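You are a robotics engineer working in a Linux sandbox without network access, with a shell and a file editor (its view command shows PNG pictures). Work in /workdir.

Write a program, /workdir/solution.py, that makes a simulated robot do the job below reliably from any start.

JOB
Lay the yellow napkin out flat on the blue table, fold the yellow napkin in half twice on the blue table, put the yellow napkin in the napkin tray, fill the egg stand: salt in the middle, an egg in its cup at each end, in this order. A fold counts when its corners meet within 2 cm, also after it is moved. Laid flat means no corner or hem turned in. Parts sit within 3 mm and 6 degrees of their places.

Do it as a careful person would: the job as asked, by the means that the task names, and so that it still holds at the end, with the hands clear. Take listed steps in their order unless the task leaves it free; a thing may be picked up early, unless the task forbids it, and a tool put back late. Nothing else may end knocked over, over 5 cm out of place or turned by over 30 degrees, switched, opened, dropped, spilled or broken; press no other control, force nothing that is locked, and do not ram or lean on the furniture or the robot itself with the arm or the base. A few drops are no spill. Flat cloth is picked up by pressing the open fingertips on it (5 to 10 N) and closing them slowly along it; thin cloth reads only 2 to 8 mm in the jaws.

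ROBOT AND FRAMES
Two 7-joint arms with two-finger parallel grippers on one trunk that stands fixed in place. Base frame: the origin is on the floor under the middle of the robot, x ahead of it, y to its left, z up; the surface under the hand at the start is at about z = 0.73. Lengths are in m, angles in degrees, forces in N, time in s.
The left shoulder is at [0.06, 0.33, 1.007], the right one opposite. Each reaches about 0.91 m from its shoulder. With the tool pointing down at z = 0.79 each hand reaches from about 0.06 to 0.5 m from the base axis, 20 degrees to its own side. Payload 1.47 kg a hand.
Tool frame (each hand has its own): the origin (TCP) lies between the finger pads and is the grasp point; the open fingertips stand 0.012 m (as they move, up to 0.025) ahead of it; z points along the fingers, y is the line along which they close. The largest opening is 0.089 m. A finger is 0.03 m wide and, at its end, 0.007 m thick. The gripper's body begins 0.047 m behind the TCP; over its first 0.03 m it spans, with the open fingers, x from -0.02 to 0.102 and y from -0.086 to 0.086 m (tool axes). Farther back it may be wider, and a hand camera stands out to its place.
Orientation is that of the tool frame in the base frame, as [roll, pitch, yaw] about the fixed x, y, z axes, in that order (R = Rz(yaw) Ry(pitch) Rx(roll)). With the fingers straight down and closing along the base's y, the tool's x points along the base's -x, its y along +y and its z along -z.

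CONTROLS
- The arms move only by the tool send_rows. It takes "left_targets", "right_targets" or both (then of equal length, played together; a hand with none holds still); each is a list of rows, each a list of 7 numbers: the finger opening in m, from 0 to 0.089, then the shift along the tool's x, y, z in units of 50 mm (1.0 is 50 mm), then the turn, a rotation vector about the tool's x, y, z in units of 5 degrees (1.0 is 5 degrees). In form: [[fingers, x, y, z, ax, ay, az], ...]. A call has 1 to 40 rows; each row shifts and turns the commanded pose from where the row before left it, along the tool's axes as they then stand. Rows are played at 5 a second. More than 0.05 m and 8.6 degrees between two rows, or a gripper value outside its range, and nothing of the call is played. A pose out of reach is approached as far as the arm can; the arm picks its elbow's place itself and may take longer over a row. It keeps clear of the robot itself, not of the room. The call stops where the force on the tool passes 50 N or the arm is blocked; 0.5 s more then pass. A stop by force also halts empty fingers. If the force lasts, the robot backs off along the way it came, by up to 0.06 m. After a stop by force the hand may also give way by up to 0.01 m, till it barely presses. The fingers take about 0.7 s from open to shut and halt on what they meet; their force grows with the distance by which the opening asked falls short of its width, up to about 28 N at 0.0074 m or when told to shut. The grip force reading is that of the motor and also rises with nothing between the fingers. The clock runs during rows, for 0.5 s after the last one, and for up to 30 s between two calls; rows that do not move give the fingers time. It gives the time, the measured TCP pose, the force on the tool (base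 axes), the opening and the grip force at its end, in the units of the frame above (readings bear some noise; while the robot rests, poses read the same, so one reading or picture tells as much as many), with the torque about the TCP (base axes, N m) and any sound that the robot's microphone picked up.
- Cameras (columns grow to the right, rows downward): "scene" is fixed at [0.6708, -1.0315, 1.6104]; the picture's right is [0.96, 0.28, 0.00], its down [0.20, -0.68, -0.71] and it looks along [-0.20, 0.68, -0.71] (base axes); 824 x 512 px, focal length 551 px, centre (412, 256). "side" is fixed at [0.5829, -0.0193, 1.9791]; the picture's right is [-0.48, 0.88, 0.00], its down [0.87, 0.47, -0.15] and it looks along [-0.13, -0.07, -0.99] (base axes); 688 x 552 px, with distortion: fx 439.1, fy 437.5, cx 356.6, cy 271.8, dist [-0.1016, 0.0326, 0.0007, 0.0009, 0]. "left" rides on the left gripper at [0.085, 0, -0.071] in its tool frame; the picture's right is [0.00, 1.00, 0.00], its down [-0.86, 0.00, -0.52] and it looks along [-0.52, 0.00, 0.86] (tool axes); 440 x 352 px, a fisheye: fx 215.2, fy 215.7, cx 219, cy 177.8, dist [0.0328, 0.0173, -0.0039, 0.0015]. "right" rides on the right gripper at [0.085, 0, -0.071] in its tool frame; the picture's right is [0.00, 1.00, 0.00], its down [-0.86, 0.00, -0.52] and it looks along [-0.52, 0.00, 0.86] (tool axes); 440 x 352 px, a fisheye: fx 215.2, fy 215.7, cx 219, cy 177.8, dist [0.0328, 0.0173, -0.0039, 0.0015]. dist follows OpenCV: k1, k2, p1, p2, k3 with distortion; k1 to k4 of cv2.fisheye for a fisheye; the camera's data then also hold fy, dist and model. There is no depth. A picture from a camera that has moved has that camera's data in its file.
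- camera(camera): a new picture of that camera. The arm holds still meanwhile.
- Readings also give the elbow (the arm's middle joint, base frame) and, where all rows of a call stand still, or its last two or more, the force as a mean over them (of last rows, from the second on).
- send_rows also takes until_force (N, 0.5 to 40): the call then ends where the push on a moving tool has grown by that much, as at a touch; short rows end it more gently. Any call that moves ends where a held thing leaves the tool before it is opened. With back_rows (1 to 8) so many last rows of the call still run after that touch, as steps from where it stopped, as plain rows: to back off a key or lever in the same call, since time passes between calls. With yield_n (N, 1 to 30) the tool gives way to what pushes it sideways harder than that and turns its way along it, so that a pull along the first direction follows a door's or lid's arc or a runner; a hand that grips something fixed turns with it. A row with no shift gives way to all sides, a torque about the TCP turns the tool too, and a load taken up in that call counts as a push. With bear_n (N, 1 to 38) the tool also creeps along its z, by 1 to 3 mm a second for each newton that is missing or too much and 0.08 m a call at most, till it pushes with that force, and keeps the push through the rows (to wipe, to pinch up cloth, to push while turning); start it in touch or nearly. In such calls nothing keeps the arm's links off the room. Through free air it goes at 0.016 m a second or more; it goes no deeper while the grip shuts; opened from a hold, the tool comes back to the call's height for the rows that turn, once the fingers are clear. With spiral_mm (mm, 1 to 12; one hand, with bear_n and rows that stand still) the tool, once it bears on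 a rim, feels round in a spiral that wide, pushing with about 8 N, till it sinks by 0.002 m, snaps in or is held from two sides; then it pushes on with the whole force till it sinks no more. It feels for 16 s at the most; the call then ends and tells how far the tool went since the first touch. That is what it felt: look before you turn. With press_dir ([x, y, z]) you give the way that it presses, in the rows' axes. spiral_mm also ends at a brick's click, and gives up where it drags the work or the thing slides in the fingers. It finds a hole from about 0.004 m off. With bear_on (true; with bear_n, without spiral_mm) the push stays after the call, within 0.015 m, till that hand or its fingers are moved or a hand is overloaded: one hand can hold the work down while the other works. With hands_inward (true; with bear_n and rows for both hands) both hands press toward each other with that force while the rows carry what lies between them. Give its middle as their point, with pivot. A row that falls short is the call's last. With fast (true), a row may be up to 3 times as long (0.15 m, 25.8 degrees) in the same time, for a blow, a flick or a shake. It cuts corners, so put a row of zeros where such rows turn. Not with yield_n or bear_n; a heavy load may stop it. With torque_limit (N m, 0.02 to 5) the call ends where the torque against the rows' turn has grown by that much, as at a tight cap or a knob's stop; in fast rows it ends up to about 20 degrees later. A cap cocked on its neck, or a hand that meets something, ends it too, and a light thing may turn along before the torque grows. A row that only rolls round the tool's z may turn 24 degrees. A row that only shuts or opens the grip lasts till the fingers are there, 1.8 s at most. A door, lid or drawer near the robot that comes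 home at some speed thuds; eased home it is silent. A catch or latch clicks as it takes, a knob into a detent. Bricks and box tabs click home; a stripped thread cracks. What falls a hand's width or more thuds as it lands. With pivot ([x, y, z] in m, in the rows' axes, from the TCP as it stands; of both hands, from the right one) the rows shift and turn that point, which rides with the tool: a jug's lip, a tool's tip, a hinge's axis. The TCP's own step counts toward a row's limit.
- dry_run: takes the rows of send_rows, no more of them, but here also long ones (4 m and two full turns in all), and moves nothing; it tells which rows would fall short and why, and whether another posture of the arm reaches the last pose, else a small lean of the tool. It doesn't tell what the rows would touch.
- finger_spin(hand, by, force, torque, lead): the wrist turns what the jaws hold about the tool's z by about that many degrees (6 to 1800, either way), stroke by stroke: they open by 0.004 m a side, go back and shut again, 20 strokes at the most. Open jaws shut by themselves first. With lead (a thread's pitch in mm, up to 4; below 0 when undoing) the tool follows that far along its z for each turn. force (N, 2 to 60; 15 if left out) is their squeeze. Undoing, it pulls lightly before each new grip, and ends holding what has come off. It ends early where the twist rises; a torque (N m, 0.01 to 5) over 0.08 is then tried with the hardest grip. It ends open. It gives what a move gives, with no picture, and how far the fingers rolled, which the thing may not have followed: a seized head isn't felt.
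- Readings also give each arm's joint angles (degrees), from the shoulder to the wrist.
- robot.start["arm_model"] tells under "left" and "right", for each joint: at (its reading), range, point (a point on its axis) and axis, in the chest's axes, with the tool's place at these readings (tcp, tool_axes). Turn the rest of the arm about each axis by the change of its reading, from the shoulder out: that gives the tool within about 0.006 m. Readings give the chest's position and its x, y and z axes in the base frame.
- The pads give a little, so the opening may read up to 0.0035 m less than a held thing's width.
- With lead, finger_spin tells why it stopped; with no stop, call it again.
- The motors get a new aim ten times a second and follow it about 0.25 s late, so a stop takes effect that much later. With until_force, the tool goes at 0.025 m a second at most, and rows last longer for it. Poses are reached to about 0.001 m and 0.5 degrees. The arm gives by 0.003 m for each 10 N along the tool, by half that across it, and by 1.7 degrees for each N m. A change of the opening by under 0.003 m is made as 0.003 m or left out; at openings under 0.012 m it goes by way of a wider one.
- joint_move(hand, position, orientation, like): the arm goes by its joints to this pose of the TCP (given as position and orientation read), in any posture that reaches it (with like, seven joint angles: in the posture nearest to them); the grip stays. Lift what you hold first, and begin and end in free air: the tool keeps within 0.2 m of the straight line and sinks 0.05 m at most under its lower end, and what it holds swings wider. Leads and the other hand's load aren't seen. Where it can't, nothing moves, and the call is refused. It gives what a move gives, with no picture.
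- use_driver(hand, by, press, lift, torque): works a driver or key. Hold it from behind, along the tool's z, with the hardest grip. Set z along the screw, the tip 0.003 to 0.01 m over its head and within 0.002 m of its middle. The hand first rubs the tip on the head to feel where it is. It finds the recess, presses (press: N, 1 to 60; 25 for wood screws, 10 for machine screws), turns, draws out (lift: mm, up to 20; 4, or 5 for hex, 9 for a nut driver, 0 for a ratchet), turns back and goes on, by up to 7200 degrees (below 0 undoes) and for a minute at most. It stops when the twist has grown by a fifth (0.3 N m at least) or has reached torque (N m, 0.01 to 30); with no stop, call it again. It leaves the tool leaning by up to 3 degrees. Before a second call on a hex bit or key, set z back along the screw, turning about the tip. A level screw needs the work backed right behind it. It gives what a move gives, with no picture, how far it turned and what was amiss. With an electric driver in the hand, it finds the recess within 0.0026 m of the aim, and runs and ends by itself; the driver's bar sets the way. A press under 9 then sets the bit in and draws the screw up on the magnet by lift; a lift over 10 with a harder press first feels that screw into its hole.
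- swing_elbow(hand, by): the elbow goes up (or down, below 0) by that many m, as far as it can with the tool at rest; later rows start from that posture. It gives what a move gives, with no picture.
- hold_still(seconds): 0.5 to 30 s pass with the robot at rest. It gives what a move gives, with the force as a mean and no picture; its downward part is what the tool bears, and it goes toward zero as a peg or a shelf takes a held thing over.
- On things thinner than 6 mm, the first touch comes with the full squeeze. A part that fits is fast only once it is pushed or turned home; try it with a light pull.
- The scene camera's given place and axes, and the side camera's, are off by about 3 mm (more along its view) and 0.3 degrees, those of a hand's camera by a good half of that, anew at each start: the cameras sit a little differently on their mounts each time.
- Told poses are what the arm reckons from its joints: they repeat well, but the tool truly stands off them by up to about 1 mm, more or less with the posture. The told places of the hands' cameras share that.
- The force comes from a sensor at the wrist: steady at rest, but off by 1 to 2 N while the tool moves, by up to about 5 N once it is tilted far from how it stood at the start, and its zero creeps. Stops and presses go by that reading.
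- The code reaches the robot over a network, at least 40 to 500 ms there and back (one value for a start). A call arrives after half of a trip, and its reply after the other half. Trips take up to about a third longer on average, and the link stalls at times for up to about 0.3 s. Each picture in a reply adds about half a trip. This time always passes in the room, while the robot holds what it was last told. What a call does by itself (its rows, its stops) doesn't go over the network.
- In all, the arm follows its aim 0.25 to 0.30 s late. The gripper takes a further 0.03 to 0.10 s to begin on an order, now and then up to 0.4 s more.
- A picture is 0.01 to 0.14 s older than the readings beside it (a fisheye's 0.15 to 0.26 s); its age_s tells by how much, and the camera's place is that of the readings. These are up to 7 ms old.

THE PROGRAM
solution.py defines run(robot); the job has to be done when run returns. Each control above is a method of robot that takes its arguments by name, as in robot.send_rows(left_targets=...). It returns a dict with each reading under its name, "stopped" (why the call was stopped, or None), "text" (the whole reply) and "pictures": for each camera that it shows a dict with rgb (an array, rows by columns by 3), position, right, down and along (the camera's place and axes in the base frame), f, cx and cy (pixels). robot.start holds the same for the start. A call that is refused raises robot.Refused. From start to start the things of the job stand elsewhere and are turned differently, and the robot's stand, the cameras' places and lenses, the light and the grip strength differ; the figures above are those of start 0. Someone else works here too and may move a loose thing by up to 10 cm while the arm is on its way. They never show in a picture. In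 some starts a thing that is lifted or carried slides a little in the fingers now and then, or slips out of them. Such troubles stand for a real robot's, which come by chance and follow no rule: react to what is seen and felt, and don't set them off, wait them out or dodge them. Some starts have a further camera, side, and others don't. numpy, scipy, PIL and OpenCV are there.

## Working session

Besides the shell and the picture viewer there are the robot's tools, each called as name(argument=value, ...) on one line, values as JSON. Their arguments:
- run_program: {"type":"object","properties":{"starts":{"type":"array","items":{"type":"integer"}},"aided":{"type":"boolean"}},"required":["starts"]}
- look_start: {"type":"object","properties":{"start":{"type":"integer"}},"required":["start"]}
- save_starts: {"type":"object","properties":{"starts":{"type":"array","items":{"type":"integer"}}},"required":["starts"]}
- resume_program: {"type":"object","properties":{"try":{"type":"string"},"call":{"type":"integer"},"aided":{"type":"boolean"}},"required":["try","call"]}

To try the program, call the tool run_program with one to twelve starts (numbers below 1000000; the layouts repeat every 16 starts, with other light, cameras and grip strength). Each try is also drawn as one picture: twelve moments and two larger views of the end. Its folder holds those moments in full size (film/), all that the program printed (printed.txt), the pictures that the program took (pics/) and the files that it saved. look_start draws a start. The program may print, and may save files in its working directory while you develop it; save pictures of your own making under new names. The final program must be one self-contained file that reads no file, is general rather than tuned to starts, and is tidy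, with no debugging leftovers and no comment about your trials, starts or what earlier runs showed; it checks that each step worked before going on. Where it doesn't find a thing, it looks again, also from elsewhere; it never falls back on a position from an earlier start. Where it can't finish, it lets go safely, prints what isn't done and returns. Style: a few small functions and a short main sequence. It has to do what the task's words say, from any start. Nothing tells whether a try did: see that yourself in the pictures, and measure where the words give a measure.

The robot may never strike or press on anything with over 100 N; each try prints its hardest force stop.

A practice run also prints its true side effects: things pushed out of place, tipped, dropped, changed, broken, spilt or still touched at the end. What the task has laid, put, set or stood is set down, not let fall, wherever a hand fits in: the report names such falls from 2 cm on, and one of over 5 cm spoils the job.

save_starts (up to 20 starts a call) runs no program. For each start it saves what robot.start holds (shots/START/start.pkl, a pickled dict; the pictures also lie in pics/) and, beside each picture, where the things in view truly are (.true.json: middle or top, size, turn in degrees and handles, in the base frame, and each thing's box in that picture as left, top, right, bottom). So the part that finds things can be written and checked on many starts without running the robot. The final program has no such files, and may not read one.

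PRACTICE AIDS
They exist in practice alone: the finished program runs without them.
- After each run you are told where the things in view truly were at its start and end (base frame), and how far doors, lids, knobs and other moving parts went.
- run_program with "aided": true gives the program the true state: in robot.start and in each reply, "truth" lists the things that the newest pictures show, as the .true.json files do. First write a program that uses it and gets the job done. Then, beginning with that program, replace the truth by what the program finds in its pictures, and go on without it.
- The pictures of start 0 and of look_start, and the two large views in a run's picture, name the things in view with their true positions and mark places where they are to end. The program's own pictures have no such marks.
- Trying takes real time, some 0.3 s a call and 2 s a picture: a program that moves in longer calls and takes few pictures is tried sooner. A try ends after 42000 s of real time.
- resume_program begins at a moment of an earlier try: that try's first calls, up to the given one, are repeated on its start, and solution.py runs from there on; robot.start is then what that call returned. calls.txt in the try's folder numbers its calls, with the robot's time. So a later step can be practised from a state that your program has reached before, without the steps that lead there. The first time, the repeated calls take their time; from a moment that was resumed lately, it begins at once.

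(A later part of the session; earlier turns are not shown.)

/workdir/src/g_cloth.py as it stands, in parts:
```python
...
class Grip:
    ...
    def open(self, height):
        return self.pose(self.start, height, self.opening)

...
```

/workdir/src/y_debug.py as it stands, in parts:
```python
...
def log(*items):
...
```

```bash
cd /workdir; tail -3 solution.py
for s in 204 195; do echo == $s; grep -v "changed by as much" runs/061_start$s/log.txt | awk '/HALF/{p=1} p' | grep -E "TRUTH|corners|tips|FOLD|under|shut|lift|hung|over |STOP|SHORT" | cut -c1-220; done
```

```text
            log(*traceback.format_exc().split('\n')[-6:])
        truth(arms, 'end')
        withdraw(arms, table)
== 204
 206.5 TRUTH slid apart 329 own=[[0.444, 0.053, 0.742], [0.445, 0.044, 0.737], [0.765, 0.102, 0.748], [0.769, 0.101, 0.733]] top=0.748 open=0.5
 210.0 over [-0.0233, -0.0493]
 221.3 TRUTH slid apart 329 own=[[0.405, 0.085, 0.713], [0.393, 0.069, 0.724], [0.718, 0.071, 0.748], [0.722, 0.07, 0.733]] top=0.748 open=0.5
 223.8 over [0.0286, 0.0303]
 227.8 FOLD out 0.080 {'left': 48, 'right': 55} [0.4005, -0.0089] span 0.086
 227.8 TRUTH before apart 329 own=[[0.405, 0.085, 0.713], [0.393, 0.069, 0.724], [0.718, 0.071, 0.748], [0.722, 0.07, 0.733]] top=0.748 open=0.5
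 235.2 POSTURE under [23, 25, 9, 137, 98, 32, -63] [24, 17, 4, 143, 86, 29, -53] [0.21, 0.26, 1.25] [0.18, -0.27, 1.27]
 235.2 under [-1.1, 1.5, 0.9] [1.0, -1.1, 0.8]
 239.5 TRUTH shut apart 316 own=[[0.417, 0.064, 0.758], [0.407, 0.06, 0.762], [0.718, 0.071, 0.748], [0.722, 0.07, 0.733]] top=0.764 open=0.48
 239.5 shut [-1.7, -3.4, 1.5] [1.0, 4.2, 0.8]
 241.2 lift [-2.1, -3.1, 1.4] [1.3, 3.2, 0.3]
 245.4 TRUTH hung apart 380 own=[[0.327, -0.087, 0.916], [0.362, 0.06, 1.073], [0.371, 0.046, 0.739], [0.338, -0.048, 0.709]] top=1.079 open=0.1
 245.4 hung [-0.9, -1.1, 2.3] [-0.6, 0.8, -0.1]
 245.4 POSTURE hung [12, -13, 1, 129, 59, 89, 17] [19, -5, -3, 115, 44, 97, 24] [0.05, 0.33, 1.3] [0.09, -0.32, 1.3]
 251.7 corners [0.4771, 0.0743] None expected [[0.4505, 0.0711], [0.4505, -0.0739]]
 251.7 TRUTH look apart 193 own=[[0.624, -0.028, 0.732], [0.539, 0.058, 0.82], [0.48, 0.073, 0.731], [0.431, -0.015, 0.731]] top=0.822 open=0.33
 254.6 tips [[0.4837, 0.0335, 0.7465], [0.4826, -0.0448, 0.7454]] [0.0017, 0.0067]
 258.8 TRUTH released apart 193 own=[[0.623, -0.029, 0.733], [0.488, 0.065, 0.741], [0.48, 0.073, 0.731], [0.431, -0.015, 0.731]] top=0.76 open=0.31
 262.0 TRUTH end apart 193 own=[[0.623, -0.029, 0.733], [0.488, 0.065, 0.741], [0.48, 0.073, 0.731], [0.431, -0.015, 0.731]] top=0.76 open=0.31
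== 195
 267.9 TRUTH slid apart 334 own=[[0.673, -0.094, 0.732], [0.666, -0.089, 0.731], [0.345, -0.103, 0.731], [0.34, -0.116, 0.738]] top=0.749 open=0.49
 270.5 over [-0.0209, -0.0323]
 282.9 TRUTH slid apart 335 own=[[0.624, -0.117, 0.732], [0.618, -0.112, 0.731], [0.305, -0.101, 0.715], [0.289, -0.117, 0.729]] top=0.746 open=0.49
 284.9 over [0.0266, 0.0307]
 288.6 FOLD out 0.080 {'left': 48, 'right': 55} [0.2985, -0.19] span 0.088
 288.6 TRUTH before apart 335 own=[[0.624, -0.117, 0.732], [0.618, -0.112, 0.731], [0.305, -0.101, 0.715], [0.289, -0.117, 0.729]] top=0.746 open=0.49
 295.9 POSTURE under [47, 33, 15, 122, 127, 17, -67] [75, -32, -101, 173, 1, 15, -24] [0.19, 0.17, 1.23] [0.07, -0.5, 1.25]
 295.9 under [-0.4, 0.1, 0.6] [-0.1, -0.2, 0.4]
 300.2 TRUTH shut apart 317 own=[[0.624, -0.117, 0.732], [0.618, -0.112, 0.731], [0.328, -0.121, 0.759], [0.308, -0.125, 0.76]] top=0.76 open=0.47
 300.2 shut [-1.1, -7.5, 1.5] [0.8, 7.5, 0.8]
 301.6 lift [-1.5, -9.1, 0.6] [0.8, 9.5, 0.2]
 305.7 TRUTH hung apart 347 own=[[0.263, -0.132, 0.735], [0.241, -0.168, 0.725], [0.271, -0.117, 1.049], [0.26, -0.124, 1.069]] top=1.069 open=0.07
 305.7 hung [-0.9, -5.8, 0.9] [1.1, 5.6, -0.5]
 305.7 POSTURE hung [33, -13, 14, 131, 74, 62, 28] [50, -44, -46, 134, 16, 102, 33] [0.04, 0.33, 1.3] [-0.03, -0.49, 1.24]
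 311.7 corners [0.3713, -0.1052] [0.3384, -0.2621] expected [[0.3485, -0.109], [0.3485, -0.256]]
 311.7 TRUTH look apart 127 own=[[0.378, -0.102, 0.742], [0.351, -0.155, 0.731], [0.447, -0.113, 0.802], [0.435, -0.123, 0.818]] top=0.82 open=0.29
 314.1 tips [[0.3693, -0.1478, 0.7466], [0.3583, -0.2257, 0.746]] [0.0021, 0.0016]
 317.6 TRUTH released apart 63 own=[[0.379, -0.098, 0.739], [0.35, -0.152, 0.731], [0.392, -0.107, 0.743], [0.362, -0.117, 0.731]] top=0.76 open=0.28
 328.3 TRUTH close apart 63 own=[[0.379, -0.098, 0.739], [0.35, -0.152, 0.731], [0.392, -0.107, 0.743], [0.362, -0.117, 0.731]] top=0.76 open=0.28
 328.3 TRUTH end apart 63 own=[[0.379, -0.098, 0.739], [0.35, -0.152, 0.731], [0.392, -0.107, 0.743], [0.362, -0.117, 0.731]] top=0.76 open=0.28
```

```bash
cd /workdir; cat > dev/f2f.py <<'E'
"""fold 2: all four corners relative to the left clamp's lower tip / final frame"""
import sys,re,ast,glob,numpy as np
def own(l): return np.array(ast.literal_eval(re.search(r'own=(\[\[.*?\]\])',l).group(1)))*1000
F=lambda v:''.join('%4.0f'%x for x in v); A=[]
print('before: NR,FR rel (front, left edge) | width shut | look: NL-seen FL-seen | drag NL FL | released rel. seen: NL FL NR FR | D')
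for d in sorted(sum([glob.glob('runs/%s_start*'%a) for a in sys.argv[1:]],[])):
    L=open(d+'/log.txt').read().split('\n')
    fs=[i for i,l in enumerate(L) if 'FOLD out' in l and 'lane' in l]
    for n,(f,g) in enumerate(zip(fs,fs[1:]+[len(L)])):
        al=lambda key:[i for i in range(f,g) if key in L[i]]
        if len(al('TRUTH released'))!=2: continue
        H=own(L[al('TRUTH hung')[0]]); o=np.argsort(-H[:,2]); (NL,NR),(FL,FR)=(sorted(p,key=lambda j:-H[j,1]) for p in (o[:2],o[2:]))
        B,S,Hu,K,R=[own(L[al('TRUTH '+k)[-1]]) for k in ('before','shut','hung','look','released')]
        k=al('TRUTH look')[-1]; v=[float(x)*1000 for x in re.findall(r'-?\d+\.\d+',L[k-1].split('expected')[0])[1:]]
        if len(v)!=4: continue
        seen=np.reshape(v,(2,2)); u=(seen[0]-seen[1])/np.linalg.norm(seen[0]-seen[1]); M=np.c_[[u[1],-u[0]],u]
        m=re.search(r'\[([-\d.]+), ([-\d.]+)\] span (\S+)',L[al('FOLD out')[-1]]); mx,my,sp=(float(x)*1000 for x in m.groups())
        edge=np.array([mx+20,my+sp/2+10+36,730])
        w=re.search(r'\]\] (\[.*\])',L[al(' tips ')[-1]]).group(1); w1=re.search(r'\]\] (\[.*\])',L[al(' tips ')[0]]).group(1)
        D=np.linalg.norm(R[:,None]-R,axis=-1).max(); rel=lambda p:np.r_[(p[:2]-seen[0])@M,p[2]-731]
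        row=np.r_[B[NR]-edge,B[FR]-edge,rel(K[NL]),rel(K[FL]),rel(R[NL]),rel(R[FL]),rel(R[NR]),rel(R[FR]),D,n]
        A.append(row)
        print('%s %3s %d'%(d[5:8],d.split('start')[1],n),F(row[:3]),F(row[3:6]),'|',np.round(np.array(ast.literal_eval(w))[0]*1000,1),np.round(np.array(ast.literal_eval(w1))[0]*1000,1),'|',F(row[6:9]),F(row[9:12]),'|',*[F(row[12+3*j:15+3*j])+' ;' for j in range(4)],'%4.0f'%D,'%4.0f'%np.degrees(np.arctan2(-u[0],u[1])))
A=np.array(A); G=A[A[:,-2]<30]
for f in (np.mean,np.std):
    row=f(G,0); print('D<30 n=%d '%len(G),F(row[:3]),F(row[3:6]),'|         |',F(row[6:9]),F(row[9:12]),'|',*[F(row[12+3*j:15+3*j])+' ;' for j in range(4)])
np.save('v/f2f.npy',A)
E
python3 dev/f2f.py 058 061
```

```text
before: NR,FR rel (front, left edge) | width shut | look: NL-seen FL-seen | drag NL FL | released rel. seen: NL FL NR FR | D
058 144 0  -18 -10 -12  -14  -5 -22 | 1.2 2.0 |    6   1   2    1  -7   0 |    6   1   0 ;    1  -7   0 ;   -0  -6   2 ;   -2   0   0 ;    9    2
058 144 1  -26 -12   2   -6   0 -16 | 3.2 2.4 |    6   2   2    5  -2   2 |    6   2   0 ;    5  -1   0 ;   -5 -11   9 ;   19  -1   8 ;   27   -9
058 145 0  -24  -4   2  -22   4  -7 | 2.1 1.6 |    7   9   0    8   1   1 |    7   9   0 ;    8   4   1 ;    8   9  14 ;    3  12  12 ;   15   -5
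058 145 2  -24   2   4  -20  -4   3 | 3.1 2.1 |   22 -22   4   19   2  15 |   21 -22   1 ;   17   0   0 ;   18   9  11 ;   19   4  11 ;   33    1
058 147 1  -14   0 -14    0 -18 -26 | 4.5 2.1 |   12   3   4    5   1  10 |   12   3   4 ;    5   2   8 ;    6  -2  14 ;   20 -13   3 ;   22    0
058 148 0  -22  -8  -3  -26  -1  -2 | 4.0 1.9 |   -2   1   0    0  -4   1 |   -2   1   0 ;   -3  -1   0 ;   -1   0  12 ;   -5   3  11 ;   12   -8
058 149 0  -28 -13  -2  -20  -2 -17 | 2.7 2.0 |    7   3   7    7  -4  12 |    7   5   2 ;    7   1   2 ;   -1  -5   1 ;   -1  -3   0 ;   14    2
058 151 0  -22  -1  -1  -26  -3  -3 | 2.0 2.0 |   24  -3   7   10  -1  13 |   24  -3   6 ;   10   0   9 ;   13   6   9 ;    7   8   9 ;   20    5
058 152 1  -24 -39   4  -28  -1 -11 | 2.0 1.7 |   17  -7   0   20   6  18 |   17  -7   0 ;   16  10  10 ;    4 -37  10 ;   -5   4   3 ;   49   -2
058 152 2  -20 -20   5  -22  -4 -16 | 1.7 1.7 |    2   5   0   -1  -2   1 |    2   5   0 ;   -2  -1   2 ;    7 -15   9 ;   -8   1   5 ;   23  -19
058 154 0  -18 -18  11  -26  -2  -8 | 2.1 2.1 |    8   7   9   -6 -30   0 |    7   9   9 ;   -6 -27  -1 ;   13 -21   6 ;    6   2   7 ;   40  -17
058 154 2  -26  -2   8  -10  -3 -15 | 4.6 2.1 |    7 -19   3    6  -1   9 |    6 -19   0 ;    6   1   4 ;   12  10  18 ;   16   1   2 ;   34   -3
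058 155 0  -30  -4 -11  -20   3 -19 | 1.6 2.1 |    8   2   8    6  -7   3 |    8   4   0 ;    5  -4   0 ;   -1  -1   5 ;   -1   6   0 ;   12   -0
058 155 1   -4   1  14  -24  -4 -18 | 2.1 2.1 |    7   2   5    6 -23   8 |    7   3   0 ;    5 -23   4 ;   26  -3  27 ;    2   3   8 ;   37   -3
058 155 2  -34 -16  -1  -26  -1 -19 | 2.3 2.1 |   28 -10   9   12  -1  11 |   31  -7   1 ;   12   1   1 ;   -3 -11   6 ;    0   3   4 ;   35    0
058 155 3  -24  -9  -3  -24  -1   0 | 4.7 2.1 |   15  -6   0   22   3  18 |   13  -5   0 ;   18   6   9 ;    5   1  12 ;    3   3  12 ;   18    2
058 156 0  -20 -14   8  -30   5   4 | 1.6 9.0 |   22  21   1    9   9   0 |   21  21   0 ;    7  10   0 ;    1  -2  14 ;   -2  10  13 ;   33   -4
058 156 1  -16  -2 -10  -12  -6 -12 | 2.9 1.6 |    3   2   1   -7 -28   4 |    2   2   2 ;   -7 -28   2 ;   14   9  18 ;   11   2   8 ;   45   -3
058 156 2  -24 -11  -1  -22   6  -5 | 4.5 1.9 |    7   4   3    9   0   5 |    8   6   0 ;    6   2   0 ;    6   8   8 ;    5  10   7 ;   11   -1
058 157 1  -16 -23  17  -24   3   2 | 2.0 1.5 |    6 -19   0    8   1   9 |    6 -19   0 ;    5   3   6 ;   10 -12  15 ;    4  13   8 ;   33   -3
058 159 0  -28 -10  -7  -12  -4 -23 | 2.4 2.0 |   15   4   0   11  -1   9 |   15   4   0 ;   11   1   5 ;   19   3  12 ;    0   8   0 ;   23   -4
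058 159 3  -12 -23   1  -20  -0  -8 | 2.0 2.0 |    8   5   2    8  -5  12 |    8   9   0 ;    7  -3  10 ;   13 -29   8 ;   -2   2  12 ;   39   -3
061 193 0  -26  -2  -3  -28  -1  -4 | 1.9 1.9 |    7   6   6    5   2   5 |    7   8   1 ;    4   4   1 ;    0   2  10 ;    1   8  13 ;   13   -0
061 194 0  -14 -11  -1  -24   2  -3 | 1.9 1.9 |    8   7   0    2  -3   5 |    8   7   0 ;    1  -2   0 ;   15  -8   4 ;   -0   7   1 ;   21   -4
061 195 0  -30 -17  -1  -14  -1 -15 | 2.1 2.1 |    6   5  11  -10 -53   0 |    6   9   8 ;  -11 -50   0 ;   -7 -13   0 ;   21   2  12 ;   63  -12
061 197 0  -26  -3  10  -22  -1  -4 | 2.0 2.0 |   10   8   4   -5  -6   1 |    9   9   0 ;   -5  -6   0 ;    3   5  14 ;    0   3   1 ;   21   -1
061 198 0  -22 -19   2  -18  -1 -18 | 2.0 2.0 |    8   6  11    6   2   2 |    8   9   8 ;    4   2   0 ;   -2 -10   3 ;    0   3   0 ;   22   -5
061 200 0  -22 -15   5  -20  -1 -14 | 2.0 2.0 |    7   8  11   -4  -1   0 |    8  10  10 ;   -4  -0   2 ;   -7 -11  14 ;    3   6   5 ;   26   -9
061 201 0  -26 -13   4  -24  -4  -1 | 2.0 1.5 |    2   4   0   -1  -1   0 |    2   4   0 ;   -2  -1   0 ;   -0  -4   6 ;    3   2  11 ;   12   -2
061 206 0  -24  -2   2  -22  -6 -14 | 2.4 2.0 |   15   3   8   13   2   9 |   15   5   0 ;   14   3   0 ;    7   5   6 ;    5  -2   8 ;   15    4
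061 207 0  -26 -15  15  -24  -6  -3 | 2.0 2.0 |   22   4   7    9  -1   6 |   22   6   0 ;    9  -0   0 ;    9   5   9 ;    2   3   2 ;   20   -4
D<30 n=20   -23  -9  -1  -20  -2 -11 |         |    9   4   4    5  -1   5 |    9   5   2 ;    5   0   2 ;    4  -1   9 ;    3   3   5 ;
D<30 n=20     4   6   7    7   5   8 |         |    6   3   4    6   3   5 |    6   4   3 ;    6   3   3 ;    7   7   4 ;    7   5   5 ;
```

```bash
cd /workdir && wc -l src/*.py solution.py && cat build.sh x.sh && cat exp/e61.py && ls bak | tail -5
```

```text
    51 src/a_head.py
   137 src/b_arms.py
   101 src/c_vision.py
   215 src/d_things.py
   371 src/e_place.py
   176 src/f_napkin.py
   323 src/g_cloth.py
   496 src/h_fold.py
   138 src/y_debug.py
    32 src/z_main.py
  2040 solution.py
  4080 total
cd /workdir; cat src/[a-z]_*.py > solution.py; python3 -c "import solution"
cat src/[a-y]_*.py "$@" > solution.py; python3 -c "import solution"


def run(robot):
    global view_napkin
    arms = Arms(robot)
    ARMS.append(arms)
    plain = view_napkin

    class Late(Exception):
        pass

    def capped(arms, *a):
        outline = plain(arms, *a)
        if arms.state['time'] > 430 or arms.state['time'] > 290 and min(outline.misfit(1), outline.misfit(2)) > 0.05 and not outline.is_flat(0.02):
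            raise Late('late')
        if arms.state['time'] > 335 and min(outline.misfit(1), outline.misfit(2)) > 0.05:
            raise Late('late')
        return outline
    view_napkin = capped
    try:
        table = Table(arms)
        calibrate(arms, table)
        patch = choose_patch(table)
        log('PATCH', patch.centre, patch.yaw, 'front', table.front)
        clear_patch(arms, table, patch)
        calibrate_right(arms, view_napkin(arms, table, patch.centre).middle)
        table.survey(arms, {'right': ['tray']})
        outline = fold_anew(arms, table, patch, view_napkin(arms, table, patch.centre))
        is_neat(arms, outline)
    except Exception:
        import traceback
        log(*traceback.format_exc().split('\n')[-6:])
    view_napkin = plain
    truth(arms, 'end')
057
058
059src
060
061
```

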